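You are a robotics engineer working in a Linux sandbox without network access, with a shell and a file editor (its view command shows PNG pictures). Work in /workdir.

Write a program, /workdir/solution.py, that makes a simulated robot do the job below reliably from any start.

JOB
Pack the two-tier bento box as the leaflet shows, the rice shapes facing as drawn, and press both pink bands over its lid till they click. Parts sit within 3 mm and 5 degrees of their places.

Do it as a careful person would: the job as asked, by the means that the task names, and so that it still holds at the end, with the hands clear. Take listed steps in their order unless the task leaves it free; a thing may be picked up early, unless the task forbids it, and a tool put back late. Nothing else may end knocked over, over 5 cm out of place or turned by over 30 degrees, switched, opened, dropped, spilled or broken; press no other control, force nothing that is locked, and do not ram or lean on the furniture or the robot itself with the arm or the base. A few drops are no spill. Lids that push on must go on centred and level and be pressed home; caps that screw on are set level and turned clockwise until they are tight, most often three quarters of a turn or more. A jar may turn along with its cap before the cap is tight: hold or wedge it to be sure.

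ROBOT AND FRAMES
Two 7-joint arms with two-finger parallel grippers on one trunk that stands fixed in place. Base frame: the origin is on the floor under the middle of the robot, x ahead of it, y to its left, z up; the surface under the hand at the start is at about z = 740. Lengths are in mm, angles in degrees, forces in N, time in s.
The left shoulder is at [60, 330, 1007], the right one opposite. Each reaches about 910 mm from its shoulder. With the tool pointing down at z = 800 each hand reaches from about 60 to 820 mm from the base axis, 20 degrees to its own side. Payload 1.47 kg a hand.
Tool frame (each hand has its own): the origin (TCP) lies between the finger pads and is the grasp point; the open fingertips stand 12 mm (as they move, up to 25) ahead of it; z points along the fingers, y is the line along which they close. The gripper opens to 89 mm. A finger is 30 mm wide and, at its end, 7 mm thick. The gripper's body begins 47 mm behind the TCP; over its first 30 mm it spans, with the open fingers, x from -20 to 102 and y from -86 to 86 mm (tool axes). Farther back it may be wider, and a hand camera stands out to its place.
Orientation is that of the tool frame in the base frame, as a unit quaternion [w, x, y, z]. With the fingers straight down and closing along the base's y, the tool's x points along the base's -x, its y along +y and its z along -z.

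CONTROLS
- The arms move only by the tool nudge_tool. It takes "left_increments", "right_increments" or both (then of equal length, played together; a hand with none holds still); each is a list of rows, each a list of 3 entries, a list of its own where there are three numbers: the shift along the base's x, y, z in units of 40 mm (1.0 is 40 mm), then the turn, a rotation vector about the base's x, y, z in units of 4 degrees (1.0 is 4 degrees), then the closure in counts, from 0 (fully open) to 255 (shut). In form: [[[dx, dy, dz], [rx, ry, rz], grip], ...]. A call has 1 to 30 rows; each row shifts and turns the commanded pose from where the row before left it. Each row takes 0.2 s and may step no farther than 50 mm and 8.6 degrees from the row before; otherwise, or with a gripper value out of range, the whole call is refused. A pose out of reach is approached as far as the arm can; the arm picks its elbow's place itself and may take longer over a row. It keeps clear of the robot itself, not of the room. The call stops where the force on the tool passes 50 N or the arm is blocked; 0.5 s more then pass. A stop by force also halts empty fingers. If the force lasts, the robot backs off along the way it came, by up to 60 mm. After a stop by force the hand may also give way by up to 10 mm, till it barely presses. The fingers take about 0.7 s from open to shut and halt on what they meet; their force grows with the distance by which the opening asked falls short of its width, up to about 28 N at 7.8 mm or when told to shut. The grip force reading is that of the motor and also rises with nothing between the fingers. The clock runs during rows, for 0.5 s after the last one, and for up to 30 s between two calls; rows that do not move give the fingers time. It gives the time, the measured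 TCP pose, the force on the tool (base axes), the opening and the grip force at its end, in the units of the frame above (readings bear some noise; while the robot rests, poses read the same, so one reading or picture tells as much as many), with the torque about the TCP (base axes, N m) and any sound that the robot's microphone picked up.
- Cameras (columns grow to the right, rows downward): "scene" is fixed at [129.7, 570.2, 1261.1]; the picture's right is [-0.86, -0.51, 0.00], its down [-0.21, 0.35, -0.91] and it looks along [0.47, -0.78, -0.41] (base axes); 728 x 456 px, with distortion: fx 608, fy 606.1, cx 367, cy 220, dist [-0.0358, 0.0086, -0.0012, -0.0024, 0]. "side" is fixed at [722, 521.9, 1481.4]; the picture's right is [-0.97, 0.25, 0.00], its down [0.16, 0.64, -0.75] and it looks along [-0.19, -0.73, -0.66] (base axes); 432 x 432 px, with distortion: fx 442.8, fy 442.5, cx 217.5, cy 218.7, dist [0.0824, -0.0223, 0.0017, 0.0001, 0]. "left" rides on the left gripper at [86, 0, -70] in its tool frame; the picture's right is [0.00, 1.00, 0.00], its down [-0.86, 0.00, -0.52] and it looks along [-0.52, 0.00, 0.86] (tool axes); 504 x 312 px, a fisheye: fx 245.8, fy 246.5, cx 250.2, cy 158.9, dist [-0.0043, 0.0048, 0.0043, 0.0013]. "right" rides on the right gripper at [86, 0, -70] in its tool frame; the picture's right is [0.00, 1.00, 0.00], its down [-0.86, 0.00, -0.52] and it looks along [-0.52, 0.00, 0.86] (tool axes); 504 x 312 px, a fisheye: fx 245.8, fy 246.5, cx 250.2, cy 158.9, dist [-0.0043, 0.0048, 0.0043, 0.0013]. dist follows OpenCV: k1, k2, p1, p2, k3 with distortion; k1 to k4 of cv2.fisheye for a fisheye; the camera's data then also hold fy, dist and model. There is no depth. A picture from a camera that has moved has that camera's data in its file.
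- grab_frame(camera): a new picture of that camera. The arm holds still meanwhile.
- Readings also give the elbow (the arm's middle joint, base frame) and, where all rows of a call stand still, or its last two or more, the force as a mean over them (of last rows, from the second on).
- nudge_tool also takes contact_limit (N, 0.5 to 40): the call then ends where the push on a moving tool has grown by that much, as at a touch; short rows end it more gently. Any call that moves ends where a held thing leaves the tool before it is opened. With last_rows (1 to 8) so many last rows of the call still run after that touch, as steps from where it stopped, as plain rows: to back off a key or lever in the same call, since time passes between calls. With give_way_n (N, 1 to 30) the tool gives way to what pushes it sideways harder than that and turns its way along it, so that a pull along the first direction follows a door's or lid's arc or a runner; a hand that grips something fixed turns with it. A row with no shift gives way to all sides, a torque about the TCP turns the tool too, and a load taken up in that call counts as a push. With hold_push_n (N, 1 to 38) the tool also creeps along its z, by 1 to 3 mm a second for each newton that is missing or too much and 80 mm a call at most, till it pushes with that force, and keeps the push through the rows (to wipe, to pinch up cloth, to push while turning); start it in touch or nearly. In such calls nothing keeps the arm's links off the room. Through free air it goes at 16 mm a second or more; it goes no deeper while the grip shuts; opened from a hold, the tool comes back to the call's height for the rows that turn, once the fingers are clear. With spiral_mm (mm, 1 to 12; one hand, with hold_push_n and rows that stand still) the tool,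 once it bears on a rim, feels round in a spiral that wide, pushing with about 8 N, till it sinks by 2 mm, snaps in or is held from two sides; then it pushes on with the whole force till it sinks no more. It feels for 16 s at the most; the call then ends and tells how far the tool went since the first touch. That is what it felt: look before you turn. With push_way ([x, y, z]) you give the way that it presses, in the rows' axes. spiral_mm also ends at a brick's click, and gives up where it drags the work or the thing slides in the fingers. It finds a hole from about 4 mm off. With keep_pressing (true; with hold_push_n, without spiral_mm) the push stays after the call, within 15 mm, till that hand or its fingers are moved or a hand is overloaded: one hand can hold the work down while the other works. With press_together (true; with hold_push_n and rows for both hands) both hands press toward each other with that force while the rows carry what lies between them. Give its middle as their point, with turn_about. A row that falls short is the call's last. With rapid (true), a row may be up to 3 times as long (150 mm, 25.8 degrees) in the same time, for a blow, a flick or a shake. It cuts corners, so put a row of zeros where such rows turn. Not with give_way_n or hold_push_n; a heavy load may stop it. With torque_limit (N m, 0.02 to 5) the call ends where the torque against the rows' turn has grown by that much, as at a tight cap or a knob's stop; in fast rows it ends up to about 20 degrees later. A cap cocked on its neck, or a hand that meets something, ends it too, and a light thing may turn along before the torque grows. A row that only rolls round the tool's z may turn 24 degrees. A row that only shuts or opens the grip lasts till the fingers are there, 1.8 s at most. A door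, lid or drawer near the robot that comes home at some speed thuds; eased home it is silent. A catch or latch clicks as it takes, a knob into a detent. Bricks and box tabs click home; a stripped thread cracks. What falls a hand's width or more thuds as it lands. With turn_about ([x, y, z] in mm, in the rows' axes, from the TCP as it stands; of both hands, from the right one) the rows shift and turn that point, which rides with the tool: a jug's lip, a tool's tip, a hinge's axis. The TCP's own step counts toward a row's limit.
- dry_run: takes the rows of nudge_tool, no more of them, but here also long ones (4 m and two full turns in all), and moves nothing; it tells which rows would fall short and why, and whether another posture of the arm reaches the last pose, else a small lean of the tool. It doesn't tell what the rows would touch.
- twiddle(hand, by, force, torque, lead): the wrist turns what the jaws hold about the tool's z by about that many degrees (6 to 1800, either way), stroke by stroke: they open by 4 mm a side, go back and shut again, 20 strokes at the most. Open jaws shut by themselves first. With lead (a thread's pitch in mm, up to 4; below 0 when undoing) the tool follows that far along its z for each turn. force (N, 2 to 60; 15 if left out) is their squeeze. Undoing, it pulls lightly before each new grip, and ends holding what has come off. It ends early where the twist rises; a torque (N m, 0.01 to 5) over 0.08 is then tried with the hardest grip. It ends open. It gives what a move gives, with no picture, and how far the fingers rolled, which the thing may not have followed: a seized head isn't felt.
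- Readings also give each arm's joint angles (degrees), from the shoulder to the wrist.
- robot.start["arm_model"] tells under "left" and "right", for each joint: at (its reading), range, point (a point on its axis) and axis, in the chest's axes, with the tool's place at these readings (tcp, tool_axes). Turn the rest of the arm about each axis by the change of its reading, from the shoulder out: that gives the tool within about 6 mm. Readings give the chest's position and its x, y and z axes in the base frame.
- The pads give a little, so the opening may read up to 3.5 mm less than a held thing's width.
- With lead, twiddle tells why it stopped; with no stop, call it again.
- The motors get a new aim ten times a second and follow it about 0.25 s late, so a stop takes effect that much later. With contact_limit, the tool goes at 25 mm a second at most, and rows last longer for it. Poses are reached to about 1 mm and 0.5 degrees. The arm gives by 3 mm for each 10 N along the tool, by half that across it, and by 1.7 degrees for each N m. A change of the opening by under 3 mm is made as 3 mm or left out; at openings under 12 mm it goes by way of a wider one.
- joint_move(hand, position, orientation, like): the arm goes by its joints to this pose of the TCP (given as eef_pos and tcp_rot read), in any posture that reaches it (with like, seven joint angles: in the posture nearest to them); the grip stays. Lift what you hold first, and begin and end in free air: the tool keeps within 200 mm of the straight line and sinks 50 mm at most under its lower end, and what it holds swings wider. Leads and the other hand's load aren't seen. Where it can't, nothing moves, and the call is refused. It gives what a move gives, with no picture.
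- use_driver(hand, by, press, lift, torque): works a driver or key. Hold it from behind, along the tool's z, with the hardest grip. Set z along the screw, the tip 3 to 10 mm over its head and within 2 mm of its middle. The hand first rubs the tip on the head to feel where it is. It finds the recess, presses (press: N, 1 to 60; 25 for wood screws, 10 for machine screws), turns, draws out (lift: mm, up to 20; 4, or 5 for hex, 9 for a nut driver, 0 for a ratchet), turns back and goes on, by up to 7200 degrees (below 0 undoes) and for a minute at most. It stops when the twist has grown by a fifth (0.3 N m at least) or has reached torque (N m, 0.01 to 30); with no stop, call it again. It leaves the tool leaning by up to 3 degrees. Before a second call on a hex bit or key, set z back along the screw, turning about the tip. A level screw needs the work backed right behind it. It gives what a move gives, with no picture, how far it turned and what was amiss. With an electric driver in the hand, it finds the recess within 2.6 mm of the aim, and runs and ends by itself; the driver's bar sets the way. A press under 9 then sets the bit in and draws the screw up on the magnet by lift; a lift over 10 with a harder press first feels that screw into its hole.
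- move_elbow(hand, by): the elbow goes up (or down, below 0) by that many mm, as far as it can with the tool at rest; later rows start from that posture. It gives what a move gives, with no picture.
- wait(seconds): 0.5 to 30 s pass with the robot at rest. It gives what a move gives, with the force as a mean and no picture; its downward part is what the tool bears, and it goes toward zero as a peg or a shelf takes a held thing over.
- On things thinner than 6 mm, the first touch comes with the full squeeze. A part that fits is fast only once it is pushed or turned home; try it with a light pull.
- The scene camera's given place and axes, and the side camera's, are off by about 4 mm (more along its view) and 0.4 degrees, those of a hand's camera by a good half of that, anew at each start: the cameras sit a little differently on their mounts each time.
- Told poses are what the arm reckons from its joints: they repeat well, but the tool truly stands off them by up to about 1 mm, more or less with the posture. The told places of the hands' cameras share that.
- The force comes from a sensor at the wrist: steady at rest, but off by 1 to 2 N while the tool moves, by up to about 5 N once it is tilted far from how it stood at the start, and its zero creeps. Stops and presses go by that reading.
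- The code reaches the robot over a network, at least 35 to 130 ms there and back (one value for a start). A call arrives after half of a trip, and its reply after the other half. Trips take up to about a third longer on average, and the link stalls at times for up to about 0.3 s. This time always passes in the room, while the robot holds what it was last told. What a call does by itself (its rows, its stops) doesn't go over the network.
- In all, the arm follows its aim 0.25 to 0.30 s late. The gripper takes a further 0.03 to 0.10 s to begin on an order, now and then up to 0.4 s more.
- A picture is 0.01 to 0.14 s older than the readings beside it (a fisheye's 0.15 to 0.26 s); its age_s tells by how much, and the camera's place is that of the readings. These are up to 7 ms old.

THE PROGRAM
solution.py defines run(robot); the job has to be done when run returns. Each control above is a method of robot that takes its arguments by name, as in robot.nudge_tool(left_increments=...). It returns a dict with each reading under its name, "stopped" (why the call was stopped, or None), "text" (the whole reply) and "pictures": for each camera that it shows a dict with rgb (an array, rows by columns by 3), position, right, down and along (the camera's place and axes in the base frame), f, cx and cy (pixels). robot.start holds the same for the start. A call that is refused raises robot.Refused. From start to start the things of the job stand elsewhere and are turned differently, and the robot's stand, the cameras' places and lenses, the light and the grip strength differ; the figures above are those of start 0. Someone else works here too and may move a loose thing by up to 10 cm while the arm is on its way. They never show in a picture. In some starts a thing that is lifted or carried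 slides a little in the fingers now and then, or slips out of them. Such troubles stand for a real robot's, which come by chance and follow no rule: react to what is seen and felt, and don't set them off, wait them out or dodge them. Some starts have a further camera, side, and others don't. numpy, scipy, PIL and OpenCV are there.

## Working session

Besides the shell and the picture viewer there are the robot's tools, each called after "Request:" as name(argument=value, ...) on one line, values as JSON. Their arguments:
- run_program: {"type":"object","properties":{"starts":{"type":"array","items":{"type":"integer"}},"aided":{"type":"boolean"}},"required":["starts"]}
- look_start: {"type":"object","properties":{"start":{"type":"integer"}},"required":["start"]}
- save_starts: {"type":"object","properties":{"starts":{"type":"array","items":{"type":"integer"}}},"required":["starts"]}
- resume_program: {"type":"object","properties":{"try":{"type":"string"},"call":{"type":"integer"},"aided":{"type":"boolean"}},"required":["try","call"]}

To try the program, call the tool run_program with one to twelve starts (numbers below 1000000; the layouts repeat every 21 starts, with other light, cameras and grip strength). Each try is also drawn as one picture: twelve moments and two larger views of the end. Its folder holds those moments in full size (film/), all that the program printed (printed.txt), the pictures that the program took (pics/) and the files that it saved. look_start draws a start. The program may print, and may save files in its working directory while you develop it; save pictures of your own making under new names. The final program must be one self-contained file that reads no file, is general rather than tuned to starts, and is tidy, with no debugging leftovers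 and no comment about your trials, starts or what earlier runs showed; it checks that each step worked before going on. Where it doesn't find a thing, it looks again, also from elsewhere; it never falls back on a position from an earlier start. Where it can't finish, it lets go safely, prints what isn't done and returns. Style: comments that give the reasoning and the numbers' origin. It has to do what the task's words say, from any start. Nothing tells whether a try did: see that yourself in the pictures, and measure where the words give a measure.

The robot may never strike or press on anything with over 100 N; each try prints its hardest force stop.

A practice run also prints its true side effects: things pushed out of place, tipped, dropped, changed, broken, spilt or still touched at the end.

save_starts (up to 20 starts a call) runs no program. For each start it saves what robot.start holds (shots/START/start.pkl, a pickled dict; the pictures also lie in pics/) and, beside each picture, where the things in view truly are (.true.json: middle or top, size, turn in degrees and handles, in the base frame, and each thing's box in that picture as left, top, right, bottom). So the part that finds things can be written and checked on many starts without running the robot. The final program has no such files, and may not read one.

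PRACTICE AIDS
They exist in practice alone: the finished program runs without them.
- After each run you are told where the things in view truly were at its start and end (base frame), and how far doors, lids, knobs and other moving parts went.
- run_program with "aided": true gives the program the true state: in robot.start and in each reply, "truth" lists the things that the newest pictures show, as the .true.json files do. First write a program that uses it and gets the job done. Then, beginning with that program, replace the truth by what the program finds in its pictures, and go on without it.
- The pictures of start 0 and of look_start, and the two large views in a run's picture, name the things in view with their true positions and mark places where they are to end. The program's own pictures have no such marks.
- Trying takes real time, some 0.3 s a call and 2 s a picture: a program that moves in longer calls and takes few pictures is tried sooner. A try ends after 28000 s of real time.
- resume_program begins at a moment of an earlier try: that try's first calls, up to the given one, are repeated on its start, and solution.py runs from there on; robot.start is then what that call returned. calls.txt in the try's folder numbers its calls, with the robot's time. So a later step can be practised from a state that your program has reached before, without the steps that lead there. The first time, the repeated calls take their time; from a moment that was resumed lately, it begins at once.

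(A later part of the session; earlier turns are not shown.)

Request:
run_program(starts=[1000,1001,1002,1003,1004,1005,1006,1007,1008,1009,1010,1011], aided=false)

```text
start 1000: the program ran to its end; ended at 1562 s after 1095 calls; force stops 0; side effects: none; picture: runs/075_start1000/film.png
truly, at the start (base frame, mm): bento box middle [670.0, -125.0, 763.0], turned -90.0 degrees; upper bento tier middle [740.0, 123.0, 766.0], turned -52.0 degrees; bento lid middle [800.0, -125.0, 760.0], turned -92.0 degrees; green divider middle [530.0, 161.0, 764.0], turned -61.0 degrees; green divider middle [549.0, 126.0, 764.0], turned -61.0 degrees; green divider middle [568.0, 91.0, 764.0], turned -61.0 degrees; green divider middle [587.0, 56.0, 764.0], turned -61.0 degrees; heart onigiri middle [439.0, -198.0, 753.0], turned -86.0 degrees; heart onigiri middle [559.0, -343.0, 762.0], turned -176.0 degrees; triangle onigiri middle [644.0, -409.0, 762.0], turned 35.0 degrees; orange food cup middle [458.0, -389.0, 750.0], turned -73.0 degrees; omelette roll middle [435.0, -327.0, 753.0], turned -177.0 degrees; orange food cup middle [762.0, -405.0, 759.0], turned -14.0 degrees; omelette roll middle [644.0, -286.0, 762.0], turned -107.0 degrees; cherry tomato middle [871.0, -389.0, 752.0], turned -22.0 degrees; meatball middle [801.0, -227.0, 753.0], turned -173.0 degrees
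truly, at the end (base frame, mm): bento box middle [336.0, -36.0, 762.0], turned -92.0 degrees; upper bento tier middle [336.0, -36.0, 804.0], turned -92.0 degrees; bento lid middle [336.0, -35.0, 843.0], turned -92.0 degrees; green divider middle [335.0, -64.0, 805.0], turned -92.0 degrees; green divider middle [337.0, -7.0, 805.0], turned -92.0 degrees; green divider middle [337.0, -7.0, 760.0], turned -91.0 degrees; green divider middle [336.0, -64.0, 760.0], turned -91.0 degrees; heart onigiri middle [338.0, 22.0, 757.0], turned -91.0 degrees; heart onigiri middle [335.0, -93.0, 757.0], turned -92.0 degrees; triangle onigiri middle [335.0, -40.0, 757.0], turned 148.0 degrees; orange food cup middle [359.0, 21.0, 799.0], turned -166.0 degrees; omelette roll middle [358.0, -37.0, 802.0], turned -89.0 degrees; orange food cup middle [316.0, 22.0, 799.0], turned -150.0 degrees; omelette roll middle [314.0, -35.0, 802.0], turned -152.0 degrees; cherry tomato middle [316.0, 22.0, 805.0], turned -8.0 degrees; meatball middle [358.0, 21.0, 806.0], turned -149.0 degrees
Packed, and both bands clicked. No part measures over 1.3 mm or 1.1 degrees off.

start 1001: the program ran to its end; ended at 1513 s after 1104 calls; force stops 0; side effects: none; picture: runs/075_start1001/film.png
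truly, at the start (base frame, mm): bento box middle [674.0, -228.0, 763.0], turned -90.0 degrees; upper bento tier middle [766.0, 6.0, 766.0], turned 100.0 degrees; bento lid middle [798.0, -209.0, 760.0], turned -89.0 degrees; green divider middle [556.0, 33.0, 764.0], turned -54.0 degrees; green divider middle [580.0, 0.0, 764.0], turned -54.0 degrees; green divider middle [604.0, -32.0, 764.0], turned -54.0 degrees; green divider middle [627.0, -64.0, 764.0], turned -54.0 degrees; heart onigiri middle [414.0, -328.0, 753.0], turned 126.0 degrees; heart onigiri middle [484.0, -492.0, 756.0], turned -128.0 degrees; triangle onigiri middle [534.0, -414.0, 762.0], turned 65.0 degrees; orange food cup middle [629.0, -389.0, 759.0], turned -90.0 degrees; omelette roll middle [655.0, -469.0, 762.0], turned 42.0 degrees; orange food cup middle [720.0, -352.0, 756.0], turned 125.0 degrees; omelette roll middle [718.0, -497.0, 762.0], turned 87.0 degrees; cherry tomato middle [836.0, -543.0, 752.0], turned -150.0 degrees; meatball middle [728.0, -570.0, 752.0], turned 50.0 degrees
truly, at the end (base frame, mm): bento box middle [340.0, -34.0, 762.0], turned -91.0 degrees; upper bento tier middle [340.0, -34.0, 804.0], turned 89.0 degrees; bento lid middle [340.0, -34.0, 843.0], turned 89.0 degrees; green divider middle [339.0, -5.0, 760.0], turned -91.0 degrees; green divider middle [339.0, -62.0, 760.0], turned -91.0 degrees; green divider middle [341.0, -5.0, 805.0], turned -91.0 degrees; green divider middle [340.0, -62.0, 805.0], turned -91.0 degrees; heart onigiri middle [340.0, 23.0, 757.0], turned -91.0 degrees; heart onigiri middle [338.0, -90.0, 757.0], turned -91.0 degrees; triangle onigiri middle [337.0, -37.0, 757.0], turned 148.0 degrees; orange food cup middle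 [362.0, 23.0, 799.0], turned 134.0 degrees; omelette roll middle [361.0, -34.0, 802.0], turned 55.0 degrees; orange food cup middle [319.0, 26.0, 799.0], turned -100.0 degrees; omelette roll middle [318.0, -33.0, 802.0], turned 130.0 degrees; cherry tomato middle [320.0, 24.0, 805.0], turned 150.0 degrees; meatball middle [363.0, 22.0, 805.0], turned 63.0 degrees
Packed, and both bands clicked. No part measures over 1.6 mm or 1.0 degrees off.

start 1002: the program ran to its end; ended at 2386 s after 1573 calls; force stops 0; side effects: none; picture: runs/075_start1002/film.png
truly, at the start (base frame, mm): bento box middle [672.0, -157.0, 763.0], turned -94.0 degrees; upper bento tier middle [476.0, 41.0, 766.0], turned -61.0 degrees; bento lid middle [798.0, -147.0, 760.0], turned -91.0 degrees; green divider middle [649.0, 144.0, 764.0], turned -79.0 degrees; green divider middle [657.0, 105.0, 764.0], turned -79.0 degrees; green divider middle [664.0, 66.0, 764.0], turned -79.0 degrees; green divider middle [672.0, 26.0, 764.0], turned -79.0 degrees; heart onigiri middle [581.0, -299.0, 759.0], turned 9.0 degrees; heart onigiri middle [530.0, -504.0, 758.0], turned -3.0 degrees; triangle onigiri middle [437.0, -133.0, 753.0], turned 55.0 degrees; orange food cup middle [474.0, -300.0, 750.0], turned 74.0 degrees; omelette roll middle [399.0, -247.0, 753.0], turned -16.0 degrees; orange food cup middle [682.0, -322.0, 759.0], turned -26.0 degrees; omelette roll middle [722.0, -413.0, 762.0], turned 106.0 degrees; cherry tomato middle [639.0, -516.0, 752.0], turned -33.0 degrees; meatball middle [851.0, -492.0, 753.0], turned 61.0 degrees
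truly, at the end (base frame, mm): bento box middle [305.0, -34.0, 762.0], turned -90.0 degrees; upper bento tier middle [304.0, -35.0, 804.0], turned -90.0 degrees; bento lid middle [304.0, -34.0, 843.0], turned -90.0 degrees; green divider middle [303.0, -63.0, 806.0], turned -90.0 degrees; green divider middle [305.0, -6.0, 805.0], turned -90.0 degrees; green divider middle [304.0, -63.0, 760.0], turned -90.0 degrees; green divider middle [305.0, -6.0, 760.0], turned -90.0 degrees; heart onigiri middle [305.0, 23.0, 757.0], turned -90.0 degrees; heart onigiri middle [287.0, -96.0, 757.0], turned -91.0 degrees; triangle onigiri middle [303.0, -39.0, 757.0], turned 150.0 degrees; orange food cup middle [326.0, 20.0, 799.0], turned -137.0 degrees; omelette roll middle [326.0, -38.0, 802.0], turned 120.0 degrees; orange food cup middle [281.0, 19.0, 799.0], turned 139.0 degrees; omelette roll middle [283.0, -36.0, 802.0], turned -169.0 degrees; cherry tomato middle [280.0, 19.0, 805.0], turned -15.0 degrees; meatball middle [328.0, 23.0, 806.0], turned 146.0 degrees
Giving up: the box is not to be seen.
Not packed: band, band.

start 1003: the program ran to its end; ended at 1531 s after 1087 calls; force stops 0; side effects: none; picture: runs/075_start1003/film.png
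truly, at the start (base frame, mm): bento box middle [673.0, -120.0, 763.0], turned -91.0 degrees; upper bento tier middle [747.0, 95.0, 766.0], turned 93.0 degrees; bento lid middle [800.0, -125.0, 760.0], turned -92.0 degrees; green divider middle [639.0, 140.0, 764.0], turned -119.0 degrees; green divider middle [619.0, 105.0, 764.0], turned -119.0 degrees; green divider middle [600.0, 70.0, 764.0], turned -119.0 degrees; green divider middle [580.0, 35.0, 764.0], turned -119.0 degrees; heart onigiri middle [389.0, -410.0, 753.0], turned 17.0 degrees; heart onigiri middle [568.0, -230.0, 761.0], turned -62.0 degrees; triangle onigiri middle [382.0, -190.0, 753.0], turned -30.0 degrees; orange food cup middle [827.0, -389.0, 759.0], turned -18.0 degrees; omelette roll middle [692.0, -270.0, 762.0], turned 36.0 degrees; orange food cup middle [358.0, -306.0, 750.0], turned -104.0 degrees; omelette roll middle [614.0, -327.0, 762.0], turned 42.0 degrees; cherry tomato middle [554.0, -323.0, 761.0], turned -137.0 degrees; meatball middle [708.0, -461.0, 752.0], turned 166.0 degrees
truly, at the end (base frame, mm): bento box middle [338.0, -16.0, 762.0], turned -91.0 degrees; upper bento tier middle [338.0, -16.0, 804.0], turned 89.0 degrees; bento lid middle [338.0, -15.0, 843.0], turned -91.0 degrees; green divider middle [338.0, -44.0, 805.0], turned -92.0 degrees; green divider middle [339.0, 13.0, 805.0], turned -91.0 degrees; green divider middle [338.0, -43.0, 760.0], turned -91.0 degrees; green divider middle [339.0, 13.0, 760.0], turned -91.0 degrees; heart onigiri middle [337.0, -72.0, 757.0], turned -92.0 degrees; heart onigiri middle [339.0, 41.0, 757.0], turned -91.0 degrees; triangle onigiri middle [342.0, -15.0, 757.0], turned -91.0 degrees; orange food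 cup middle [318.0, 41.0, 799.0], turned -156.0 degrees; omelette roll middle [316.0, -15.0, 802.0], turned -12.0 degrees; orange food cup middle [362.0, 41.0, 799.0], turned 164.0 degrees; omelette roll middle [359.0, -16.0, 802.0], turned 144.0 degrees; cherry tomato middle [318.0, 42.0, 805.0], turned -167.0 degrees; meatball middle [360.0, 41.0, 805.0], turned -136.0 degrees
Packed, and both bands clicked. No part measures over 1.7 mm or 1.0 degrees off.

start 1004: the program ran to its end; ended at 1372 s after 1018 calls; force stops 0; side effects: none; picture: runs/075_start1004/film.png
truly, at the start (base frame, mm): bento box middle [670.0, -128.0, 763.0], turned -88.0 degrees; upper bento tier middle [771.0, 129.0, 766.0], turned -75.0 degrees; bento lid middle [797.0, -101.0, 760.0], turned -88.0 degrees; green divider middle [582.0, 148.0, 764.0], turned -57.0 degrees; green divider middle [604.0, 114.0, 764.0], turned -57.0 degrees; green divider middle [626.0, 81.0, 764.0], turned -57.0 degrees; green divider middle [647.0, 47.0, 764.0], turned -57.0 degrees; heart onigiri middle [882.0, -381.0, 753.0], turned 148.0 degrees; heart onigiri middle [375.0, -219.0, 753.0], turned -87.0 degrees; triangle onigiri middle [584.0, -418.0, 762.0], turned 36.0 degrees; orange food cup middle [389.0, -285.0, 750.0], turned -129.0 degrees; omelette roll middle [432.0, -452.0, 753.0], turned -56.0 degrees; orange food cup middle [756.0, -285.0, 759.0], turned -22.0 degrees; omelette roll middle [650.0, -410.0, 762.0], turned 80.0 degrees; cherry tomato middle [673.0, -467.0, 752.0], turned 7.0 degrees; meatball middle [474.0, -267.0, 752.0], turned -40.0 degrees
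truly, at the end (base frame, mm): bento box middle [342.0, -14.0, 762.0], turned -91.0 degrees; upper bento tier middle [342.0, -14.0, 804.0], turned -91.0 degrees; bento lid middle [342.0, -14.0, 843.0], turned 89.0 degrees; green divider middle [343.0, 14.0, 760.0], turned -91.0 degrees; green divider middle [342.0, -43.0, 760.0], turned -91.0 degrees; green divider middle [343.0, 15.0, 805.0], turned -91.0 degrees; green divider middle [342.0, -43.0, 805.0], turned -91.0 degrees; heart onigiri middle [342.0, -71.0, 757.0], turned -91.0 degrees; heart onigiri middle [342.0, 43.0, 757.0], turned -91.0 degrees; triangle onigiri middle [346.0, -16.0, 757.0], turned -91.0 degrees; orange food cup middle [365.0, 44.0, 799.0], turned 125.0 degrees; omelette roll middle [365.0, -14.0, 802.0], turned -73.0 degrees; orange food cup middle [321.0, 44.0, 799.0], turned -158.0 degrees; omelette roll middle [320.0, -13.0, 802.0], turned -128.0 degrees; cherry tomato middle [322.0, 44.0, 805.0], turned 7.0 degrees; meatball middle [364.0, 43.0, 805.0], turned -26.0 degrees
Packed, and both bands clicked. No part measures over 1.4 mm or 0.5 degrees off.

start 1005: the program ran to its end; ended at 2065 s after 1620 calls; force stops 0; side effects: none; picture: runs/075_start1005/film.png
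truly, at the start (base frame, mm): bento box middle [670.0, -125.0, 763.0], turned -90.0 degrees; upper bento tier middle [739.0, 129.0, 766.0], turned -88.0 degrees; bento lid middle [795.0, -120.0, 760.0], turned -93.0 degrees; green divider middle [576.0, 122.0, 764.0], turned -71.0 degrees; green divider middle [589.0, 84.0, 764.0], turned -71.0 degrees; green divider middle [601.0, 46.0, 764.0], turned -71.0 degrees; green divider middle [614.0, 8.0, 764.0], turned -71.0 degrees; heart onigiri middle [808.0, -285.0, 762.0], turned -10.0 degrees; heart onigiri middle [412.0, -267.0, 753.0], turned -146.0 degrees; triangle onigiri middle [551.0, -350.0, 762.0], turned -85.0 degrees; orange food cup middle [724.0, -278.0, 759.0], turned -39.0 degrees; omelette roll middle [445.0, -184.0, 753.0], turned 148.0 degrees; orange food cup middle [803.0, -425.0, 759.0], turned 95.0 degrees; omelette roll middle [929.0, -380.0, 753.0], turned -167.0 degrees; cherry tomato middle [599.0, -452.0, 752.0], turned 45.0 degrees; meatball middle [672.0, -337.0, 761.0], turned 9.0 degrees
truly, at the end (base frame, mm): bento box middle [342.0, -36.0, 762.0], turned -90.0 degrees; upper bento tier middle [342.0, -36.0, 804.0], turned -90.0 degrees; bento lid middle [795.0, -120.0, 760.0], turned -93.0 degrees; green divider middle [343.0, -65.0, 805.0], turned -90.0 degrees; green divider middle [342.0, -65.0, 760.0], turned -90.0 degrees; green divider middle [342.0, -8.0, 760.0], turned -89.0 degrees; green divider middle [342.0, -7.0, 805.0], turned -90.0 degrees; heart onigiri middle [342.0, -94.0, 757.0], turned -90.0 degrees; triangle onigiri middle [346.0, -37.0, 757.0], turned -89.0 degrees; orange food cup middle [364.0, 22.0, 799.0], turned -174.0 degrees; omelette roll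 middle [445.0, -184.0, 753.0], turned 148.0 degrees; orange food cup middle [320.0, 21.0, 799.0], turned -24.0 degrees; omelette roll middle [929.0, -380.0, 753.0], turned -167.0 degrees; cherry tomato middle [321.0, 21.0, 805.0], turned 1.0 degrees; meatball middle [364.0, 21.0, 805.0], turned -7.0 degrees; fish cake middle [543.0, -425.0, 759.0], turned -136.0 degrees
Giving up: the tomato is not to be seen.
Not packed: tomato, roll, roll, fish cake, pot, lid, band, band.

start 1006: the program ran to its end; ended at 1503 s after 1029 calls; force stops 0; side effects: none; picture: runs/075_start1006/film.png
truly, at the start (base frame, mm): bento box middle [670.0, -125.0, 763.0], turned -90.0 degrees; upper bento tier middle [768.0, 92.0, 766.0], turned -84.0 degrees; bento lid middle [800.0, -125.0, 760.0], turned -92.0 degrees; green divider middle [624.0, 165.0, 764.0], turned -83.0 degrees; green divider middle [629.0, 126.0, 764.0], turned -83.0 degrees; green divider middle [634.0, 86.0, 764.0], turned -83.0 degrees; green divider middle [639.0, 46.0, 764.0], turned -83.0 degrees; heart onigiri middle [422.0, -16.0, 753.0], turned 63.0 degrees; heart onigiri middle [504.0, -215.0, 753.0], turned 113.0 degrees; triangle onigiri middle [563.0, -21.0, 753.0], turned -92.0 degrees; orange food cup middle [408.0, -178.0, 750.0], turned 111.0 degrees; omelette roll middle [684.0, -287.0, 762.0], turned -122.0 degrees; orange food cup middle [469.0, -293.0, 750.0], turned 66.0 degrees; omelette roll middle [676.0, -463.0, 753.0], turned 102.0 degrees; cherry tomato middle [383.0, -364.0, 752.0], turned 52.0 degrees; meatball middle [857.0, -427.0, 752.0], turned -50.0 degrees
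truly, at the end (base frame, mm): bento box middle [300.0, 100.0, 762.0], turned -90.0 degrees; upper bento tier middle [301.0, 100.0, 804.0], turned 90.0 degrees; bento lid middle [300.0, 101.0, 843.0], turned 90.0 degrees; green divider middle [301.0, 128.0, 760.0], turned -90.0 degrees; green divider middle [300.0, 71.0, 760.0], turned -90.0 degrees; green divider middle [301.0, 129.0, 805.0], turned -90.0 degrees; green divider middle [301.0, 72.0, 805.0], turned -90.0 degrees; heart onigiri middle [301.0, 156.0, 757.0], turned -90.0 degrees; heart onigiri middle [300.0, 43.0, 757.0], turned -90.0 degrees; triangle onigiri middle [299.0, 96.0, 757.0], turned 151.0 degrees; orange food cup middle [323.0, 158.0, 799.0], turned -24.0 degrees; omelette roll middle [322.0, 99.0, 802.0], turned -103.0 degrees; orange food cup middle [279.0, 157.0, 799.0], turned -70.0 degrees; omelette roll middle [279.0, 100.0, 802.0], turned 101.0 degrees; cherry tomato middle [279.0, 157.0, 805.0], turned -9.0 degrees; meatball middle [323.0, 157.0, 805.0], turned 73.0 degrees
Packed, and both bands clicked. No part measures over 1.7 mm or 1.0 degrees off.

start 1007: the program ran to its end; ended at 1860 s after 1250 calls; force stops 0; side effects: none; picture: runs/075_start1007/film.png
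truly, at the start (base frame, mm): bento box middle [670.0, -125.0, 763.0], turned -90.0 degrees; upper bento tier middle [748.0, 120.0, 766.0], turned -83.0 degrees; bento lid middle [791.0, -131.0, 760.0], turned -88.0 degrees; green divider middle [600.0, 187.0, 764.0], turned -96.0 degrees; green divider middle [596.0, 148.0, 764.0], turned -96.0 degrees; green divider middle [592.0, 108.0, 764.0], turned -96.0 degrees; green divider middle [587.0, 68.0, 764.0], turned -96.0 degrees; heart onigiri middle [531.0, -37.0, 753.0], turned 162.0 degrees; heart onigiri middle [623.0, -458.0, 757.0], turned -60.0 degrees; triangle onigiri middle [527.0, -211.0, 753.0], turned -177.0 degrees; orange food cup middle [446.0, -390.0, 750.0], turned 101.0 degrees; omelette roll middle [757.0, -419.0, 762.0], turned 109.0 degrees; orange food cup middle [823.0, -406.0, 759.0], turned 98.0 degrees; omelette roll middle [581.0, -296.0, 762.0], turned 121.0 degrees; cherry tomato middle [760.0, -307.0, 761.0], turned -20.0 degrees; meatball middle [462.0, -222.0, 752.0], turned 30.0 degrees
truly, at the end (base frame, mm): bento box middle [339.0, -36.0, 762.0], turned -91.0 degrees; upper bento tier middle [339.0, -36.0, 804.0], turned -91.0 degrees; bento lid middle [339.0, -36.0, 843.0], turned 88.0 degrees; green divider middle [338.0, -64.0, 805.0], turned -91.0 degrees; green divider middle [339.0, -7.0, 805.0], turned 89.0 degrees; green divider middle [338.0, -64.0, 760.0], turned -91.0 degrees; green divider middle [339.0, -8.0, 760.0], turned -91.0 degrees; heart onigiri middle [340.0, 21.0, 757.0], turned -92.0 degrees; heart onigiri middle [338.0, -93.0, 757.0], turned -92.0 degrees; triangle onigiri middle [337.0, -33.0, 757.0], turned 29.0 degrees; orange food cup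 middle [361.0, 22.0, 799.0], turned 10.0 degrees; omelette roll middle [317.0, -35.0, 802.0], turned 138.0 degrees; orange food cup middle [318.0, 21.0, 799.0], turned -39.0 degrees; omelette roll middle [360.0, -36.0, 802.0], turned -61.0 degrees; cherry tomato middle [318.0, 22.0, 805.0], turned 99.0 degrees; meatball middle [360.0, 21.0, 805.0], turned 103.0 degrees
Packed, and both bands clicked. No part measures over 1.9 mm or 1.4 degrees off.

start 1008: the program ran to its end; ended at 1583 s after 1098 calls; force stops 0; side effects: none; picture: runs/075_start1008/film.png
truly, at the start (base frame, mm): bento box middle [670.0, -225.0, 763.0], turned -90.0 degrees; upper bento tier middle [762.0, 23.0, 766.0], turned 99.0 degrees; bento lid middle [794.0, -211.0, 760.0], turned -90.0 degrees; green divider middle [504.0, 0.0, 764.0], turned -82.0 degrees; green divider middle [509.0, -39.0, 764.0], turned -82.0 degrees; green divider middle [515.0, -79.0, 764.0], turned -82.0 degrees; green divider middle [520.0, -119.0, 764.0], turned -82.0 degrees; heart onigiri middle [647.0, -405.0, 762.0], turned 13.0 degrees; heart onigiri middle [379.0, -505.0, 753.0], turned -75.0 degrees; triangle onigiri middle [527.0, -314.0, 753.0], turned -70.0 degrees; orange food cup middle [371.0, -341.0, 750.0], turned 97.0 degrees; omelette roll middle [649.0, -483.0, 762.0], turned -76.0 degrees; orange food cup middle [752.0, -361.0, 759.0], turned -114.0 degrees; omelette roll middle [536.0, -462.0, 762.0], turned -120.0 degrees; cherry tomato middle [447.0, -453.0, 752.0], turned -81.0 degrees; meatball middle [743.0, -566.0, 752.0], turned -60.0 degrees
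truly, at the end (base frame, mm): bento box middle [342.0, -33.0, 762.0], turned -90.0 degrees; upper bento tier middle [342.0, -33.0, 804.0], turned 90.0 degrees; bento lid middle [342.0, -32.0, 843.0], turned 90.0 degrees; green divider middle [342.0, -4.0, 760.0], turned -90.0 degrees; green divider middle [342.0, -61.0, 760.0], turned -90.0 degrees; green divider middle [343.0, -4.0, 805.0], turned -90.0 degrees; green divider middle [343.0, -61.0, 805.0], turned -90.0 degrees; heart onigiri middle [341.0, -90.0, 757.0], turned -90.0 degrees; heart onigiri middle [342.0, 23.0, 757.0], turned -91.0 degrees; triangle onigiri middle [346.0, -33.0, 757.0], turned -91.0 degrees; orange food cup middle [364.0, 25.0, 799.0], turned 7.0 degrees; omelette roll middle [320.0, -32.0, 802.0], turned -47.0 degrees; orange food cup middle [320.0, 25.0, 799.0], turned 142.0 degrees; omelette roll middle [363.0, -33.0, 802.0], turned -59.0 degrees; cherry tomato middle [321.0, 25.0, 805.0], turned -50.0 degrees; meatball middle [363.0, 24.0, 805.0], turned -91.0 degrees
Packed, and both bands clicked. No part measures over 1.9 mm or 0.9 degrees off.

start 1009: the program ran to its end; ended at 1778 s after 1187 calls; force stops 0; side effects: none; picture: runs/075_start1009/film.png
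truly, at the start (base frame, mm): bento box middle [672.0, -107.0, 763.0], turned -90.0 degrees; upper bento tier middle [717.0, 97.0, 766.0], turned 75.0 degrees; bento lid middle [800.0, -125.0, 760.0], turned -92.0 degrees; green divider middle [564.0, 146.0, 764.0], turned -116.0 degrees; green divider middle [547.0, 110.0, 764.0], turned -116.0 degrees; green divider middle [529.0, 74.0, 764.0], turned -116.0 degrees; green divider middle [512.0, 38.0, 764.0], turned -116.0 degrees; heart onigiri middle [590.0, -464.0, 753.0], turned 21.0 degrees; heart onigiri middle [510.0, -378.0, 762.0], turned 105.0 degrees; triangle onigiri middle [444.0, -243.0, 753.0], turned 119.0 degrees; orange food cup middle [422.0, -427.0, 750.0], turned -60.0 degrees; omelette roll middle [842.0, -436.0, 758.0], turned 139.0 degrees; orange food cup middle [419.0, -340.0, 750.0], turned 128.0 degrees; omelette roll middle [616.0, -391.0, 762.0], turned 129.0 degrees; cherry tomato middle [658.0, -246.0, 752.0], turned 40.0 degrees; meatball middle [758.0, -228.0, 752.0], turned 136.0 degrees
truly, at the end (base frame, mm): bento box middle [324.0, -37.0, 762.0], turned -90.0 degrees; upper bento tier middle [324.0, -37.0, 804.0], turned 90.0 degrees; bento lid middle [324.0, -37.0, 843.0], turned -90.0 degrees; green divider middle [324.0, -65.0, 805.0], turned -90.0 degrees; green divider middle [324.0, -8.0, 805.0], turned -90.0 degrees; green divider middle [323.0, -66.0, 760.0], turned -90.0 degrees; green divider middle [324.0, -9.0, 760.0], turned -90.0 degrees; heart onigiri middle [323.0, -94.0, 757.0], turned -90.0 degrees; heart onigiri middle [324.0, 21.0, 757.0], turned -90.0 degrees; triangle onigiri middle [328.0, -37.0, 757.0], turned -90.0 degrees; orange food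 cup middle [302.0, 21.0, 799.0], turned -150.0 degrees; omelette roll middle [303.0, -37.0, 802.0], turned -102.0 degrees; orange food cup middle [345.0, 19.0, 799.0], turned 23.0 degrees; omelette roll middle [345.0, -37.0, 802.0], turned 100.0 degrees; cherry tomato middle [301.0, 20.0, 805.0], turned 53.0 degrees; meatball middle [345.0, 19.0, 806.0], turned 115.0 degrees
Packed, and both bands clicked. No part measures over 1.1 mm or 0.9 degrees off.

start 1010: the program ran to its end; ended at 1591 s after 1071 calls; force stops 0; side effects: none; picture: runs/075_start1010/film.png
truly, at the start (base frame, mm): bento box middle [669.0, -218.0, 763.0], turned -88.0 degrees; upper bento tier middle [766.0, 21.0, 766.0], turned 104.0 degrees; bento lid middle [800.0, -225.0, 760.0], turned -92.0 degrees; green divider middle [621.0, 39.0, 764.0], turned -84.0 degrees; green divider middle [625.0, -1.0, 764.0], turned -84.0 degrees; green divider middle [629.0, -41.0, 764.0], turned -84.0 degrees; green divider middle [633.0, -81.0, 764.0], turned -84.0 degrees; heart onigiri middle [538.0, -438.0, 762.0], turned 136.0 degrees; heart onigiri middle [574.0, -527.0, 762.0], turned 35.0 degrees; triangle onigiri middle [826.0, -516.0, 762.0], turned 81.0 degrees; orange food cup middle [547.0, -114.0, 750.0], turned -12.0 degrees; omelette roll middle [609.0, -421.0, 762.0], turned -57.0 degrees; orange food cup middle [654.0, -525.0, 759.0], turned -17.0 degrees; omelette roll middle [690.0, -423.0, 762.0], turned -5.0 degrees; cherry tomato middle [405.0, -381.0, 752.0], turned 85.0 degrees; meatball middle [837.0, -343.0, 753.0], turned -27.0 degrees
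truly, at the end (base frame, mm): bento box middle [341.0, -39.0, 762.0], turned -90.0 degrees; upper bento tier middle [342.0, -39.0, 804.0], turned 89.0 degrees; bento lid middle [342.0, -39.0, 843.0], turned 89.0 degrees; green divider middle [342.0, -10.0, 805.0], turned -91.0 degrees; green divider middle [341.0, -11.0, 760.0], turned 90.0 degrees; green divider middle [341.0, -68.0, 760.0], turned 90.0 degrees; green divider middle [342.0, -67.0, 805.0], turned 90.0 degrees; heart onigiri middle [341.0, 18.0, 757.0], turned -90.0 degrees; triangle onigiri middle [346.0, -40.0, 757.0], turned -90.0 degrees; orange food cup middle [364.0, 19.0, 799.0], turned -162.0 degrees; omelette roll middle [363.0, -38.0, 802.0], turned -42.0 degrees; orange food cup middle [321.0, 20.0, 799.0], turned -123.0 degrees; omelette roll middle [320.0, -38.0, 802.0], turned 11.0 degrees; cherry tomato middle [320.0, 19.0, 805.0], turned 175.0 degrees; meatball middle [363.0, 18.0, 806.0], turned 77.0 degrees; fish cake middle [321.0, -95.0, 799.0], turned -153.0 degrees
Packed, and both bands clicked. No part measures over 1.9 mm or 0.5 degrees off.

start 1011: the program ran to its end; ended at 1440 s after 1008 calls; force stops 0; side effects: none; picture: runs/075_start1011/film.png
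truly, at the start (base frame, mm): bento box middle [676.0, -136.0, 763.0], turned -87.0 degrees; upper bento tier middle [781.0, 110.0, 766.0], turned 76.0 degrees; bento lid middle [801.0, -113.0, 760.0], turned -91.0 degrees; green divider middle [638.0, 138.0, 764.0], turned -93.0 degrees; green divider middle [636.0, 98.0, 764.0], turned -93.0 degrees; green divider middle [634.0, 58.0, 764.0], turned -93.0 degrees; green divider middle [631.0, 18.0, 764.0], turned -93.0 degrees; heart onigiri middle [540.0, 45.0, 753.0], turned 98.0 degrees; heart onigiri middle [541.0, -456.0, 757.0], turned 68.0 degrees; triangle onigiri middle [726.0, -407.0, 762.0], turned -73.0 degrees; orange food cup middle [821.0, -276.0, 759.0], turned 4.0 degrees; omelette roll middle [904.0, -427.0, 753.0], turned -92.0 degrees; orange food cup middle [456.0, -238.0, 750.0], turned -133.0 degrees; omelette roll middle [639.0, -435.0, 762.0], turned 21.0 degrees; cherry tomato middle [458.0, -423.0, 752.0], turned -133.0 degrees; meatball middle [389.0, -328.0, 752.0], turned 121.0 degrees
truly, at the end (base frame, mm): bento box middle [340.0, -38.0, 762.0], turned -91.0 degrees; upper bento tier middle [340.0, -38.0, 804.0], turned 89.0 degrees; bento lid middle [340.0, -37.0, 843.0], turned -91.0 degrees; green divider middle [339.0, -66.0, 805.0], turned -91.0 degrees; green divider middle [340.0, -9.0, 805.0], turned -91.0 degrees; green divider middle [339.0, -66.0, 760.0], turned -91.0 degrees; green divider middle [340.0, -10.0, 760.0], turned -91.0 degrees; heart onigiri middle [340.0, 18.0, 757.0], turned -91.0 degrees; heart onigiri middle [339.0, -95.0, 757.0], turned -91.0 degrees; triangle onigiri middle [338.0, -34.0, 757.0], turned 28.0 degrees; orange food cup middle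 [319.0, 21.0, 799.0], turned -146.0 degrees; omelette roll middle [318.0, -37.0, 802.0], turned -18.0 degrees; orange food cup middle [362.0, 19.0, 799.0], turned 2.0 degrees; omelette roll middle [361.0, -38.0, 802.0], turned 110.0 degrees; cherry tomato middle [320.0, 20.0, 805.0], turned -165.0 degrees; meatball middle [361.0, 17.0, 805.0], turned 164.0 degrees
Packed, and both bands clicked. No part measures over 2.1 mm or 1.1 degrees off.
```

```bash
cd /workdir; ls; wc -l src/*.py; ls runs | tail -15; ls runs/075_start1005 | head; ls runs/075_start1005/pics | wc -l; tail -30 runs/075_start1005/calls.txt | cut -c1-200
```

```text
a1
a1.py
a2
b1.py
b10.py
b11.py
b12.py
b2.py
b3.py
b4.py
b5.py
b6.py
balls.pkl
bento.py
bento_069.py
bento_old.py
bg.py
bic.pkl
bic.py
bic2.pkl
bic2.py
bicf.pkl
bs.py
bs2.py
build.sh
cal.py
cam.py
cb.py
cols.pkl
det.py
diag.py
dims.py
dr.py
ds.py
dv.py
e1.py
e10.py
e11.py
e12.py
e13.py
e14.py
e15.py
e16.py
e17.py
e18.py
e2.py
e3.py
e4.py
e5.py
e6.py
e7.py
e8.py
e9.py
ed.py
f.sh
fcal.pkl
fcal.py
fcal2.py
g.sh
lb.sh
leaf.py
lf1.py
lf2.py
lg.sh
lq.py
lv.sh
mk.sh
mkres.py
mm.py
mont.py
off.py
p1.py
p10.py
p11.py
p12.py
p13.py
p14.py
p15.py
p16.py
p17.py
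p18.py
p19.py
p2.py
p20.py
p21.py
p22.py
p23.py
p24.py
p25.py
p26.py
p27.py
p28.py
p29.py
p3.py
p30.py
p31.py
p32.py
p33.py
p34.py
p35.py
p36.py
p37.py
p38.py
p39.py
p4.py
p40.py
p41.py
p42.py
p43.py
p44.py
p45.py
p46.py
p47.py
p48.py
p5.py
p6.py
p7.py
p8.py
p9.py
pics
rdiag.py
rim.py
rim2.py
runs
rv.py
s1.txt
s2.txt
shots
sim.py
sim2.py
sl.py
sm.py
solution.py
solution_keep.py
src
src_031
src_036
src_037
src_039
src_041
src_046
src_053
src_056
src_060
src_061
src_063
src_069
src_074
src_075
st.py
start0
t.py
t1.py
t10.py
t11.py
t12.py
t13.py
t14.py
t15.py
t16.py
t17.py
t18.py
t19.py
t2.py
t20.py
t21.py
t22.py
t23.py
t24.py
t25.py
t26.py
t27.py
t28.py
t29.py
t3.py
t30.npy
t30.py
t31.py
t32.py
t33.py
t34.py
t35.py
t36.py
t37.py
t38.py
t39.py
t4.py
t40.py
t41.py
t42.py
t43.py
t44.py
t45.py
t46.py
t47.py
t48.py
t49.py
t5.py
t50.py
t51.py
t52.py
t53.py
t54.py
t55.py
t56.py
t57.py
t58.py
t59.py
t6.py
t60.py
t7.py
t8.py
t9.py
tr.py
v
worlds.pkl
x1.py
xlib.py
    93 src/a_base.py
   181 src/b_shapes.py
   397 src/c_camera.py
   345 src/d_world.py
   422 src/e_arm.py
   237 src/f_grasps.py
   744 src/g_job.py
   122 src/z_dev.py
  2541 total
074_start161
074_start165
074_start166
075_start1000
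075_start1001
075_start1002
075_start1003
075_start1004
075_start1005
075_start1006
075_start1007
075_start1008
075_start1009
075_start1010
075_start1011
calls.txt
film
film.png
pics
printed.txt
solution.py
748
1591 2032.0 s joint_move
1592 2033.7 s joint_move
1593 2034.8 s wait
1594 2035.1 s grab_frame
1595 2037.1 s joint_move
1596 2038.2 s wait
1597 2038.3 s grab_frame
1598 2039.9 s joint_move
1599 2041.4 s joint_move
1600 2042.5 s wait
1601 2042.6 s grab_frame
1602 2044.2 s joint_move
1603 2045.7 s joint_move
1604 2046.8 s wait
1605 2046.9 s grab_frame
1606 2048.7 s joint_move
1607 2050.3 s joint_move
1608 2051.5 s wait
1609 2051.6 s grab_frame
1610 2053.1 s joint_move
1611 2054.2 s wait
1612 2054.2 s grab_frame
1613 2055.7 s joint_move
1614 2056.8 s wait
1615 2056.9 s grab_frame
1616 2058.7 s joint_move
1617 2059.7 s wait
1618 2059.8 s grab_frame
1619 2062.8 s joint_move
1620 2065.2 s joint_move
```

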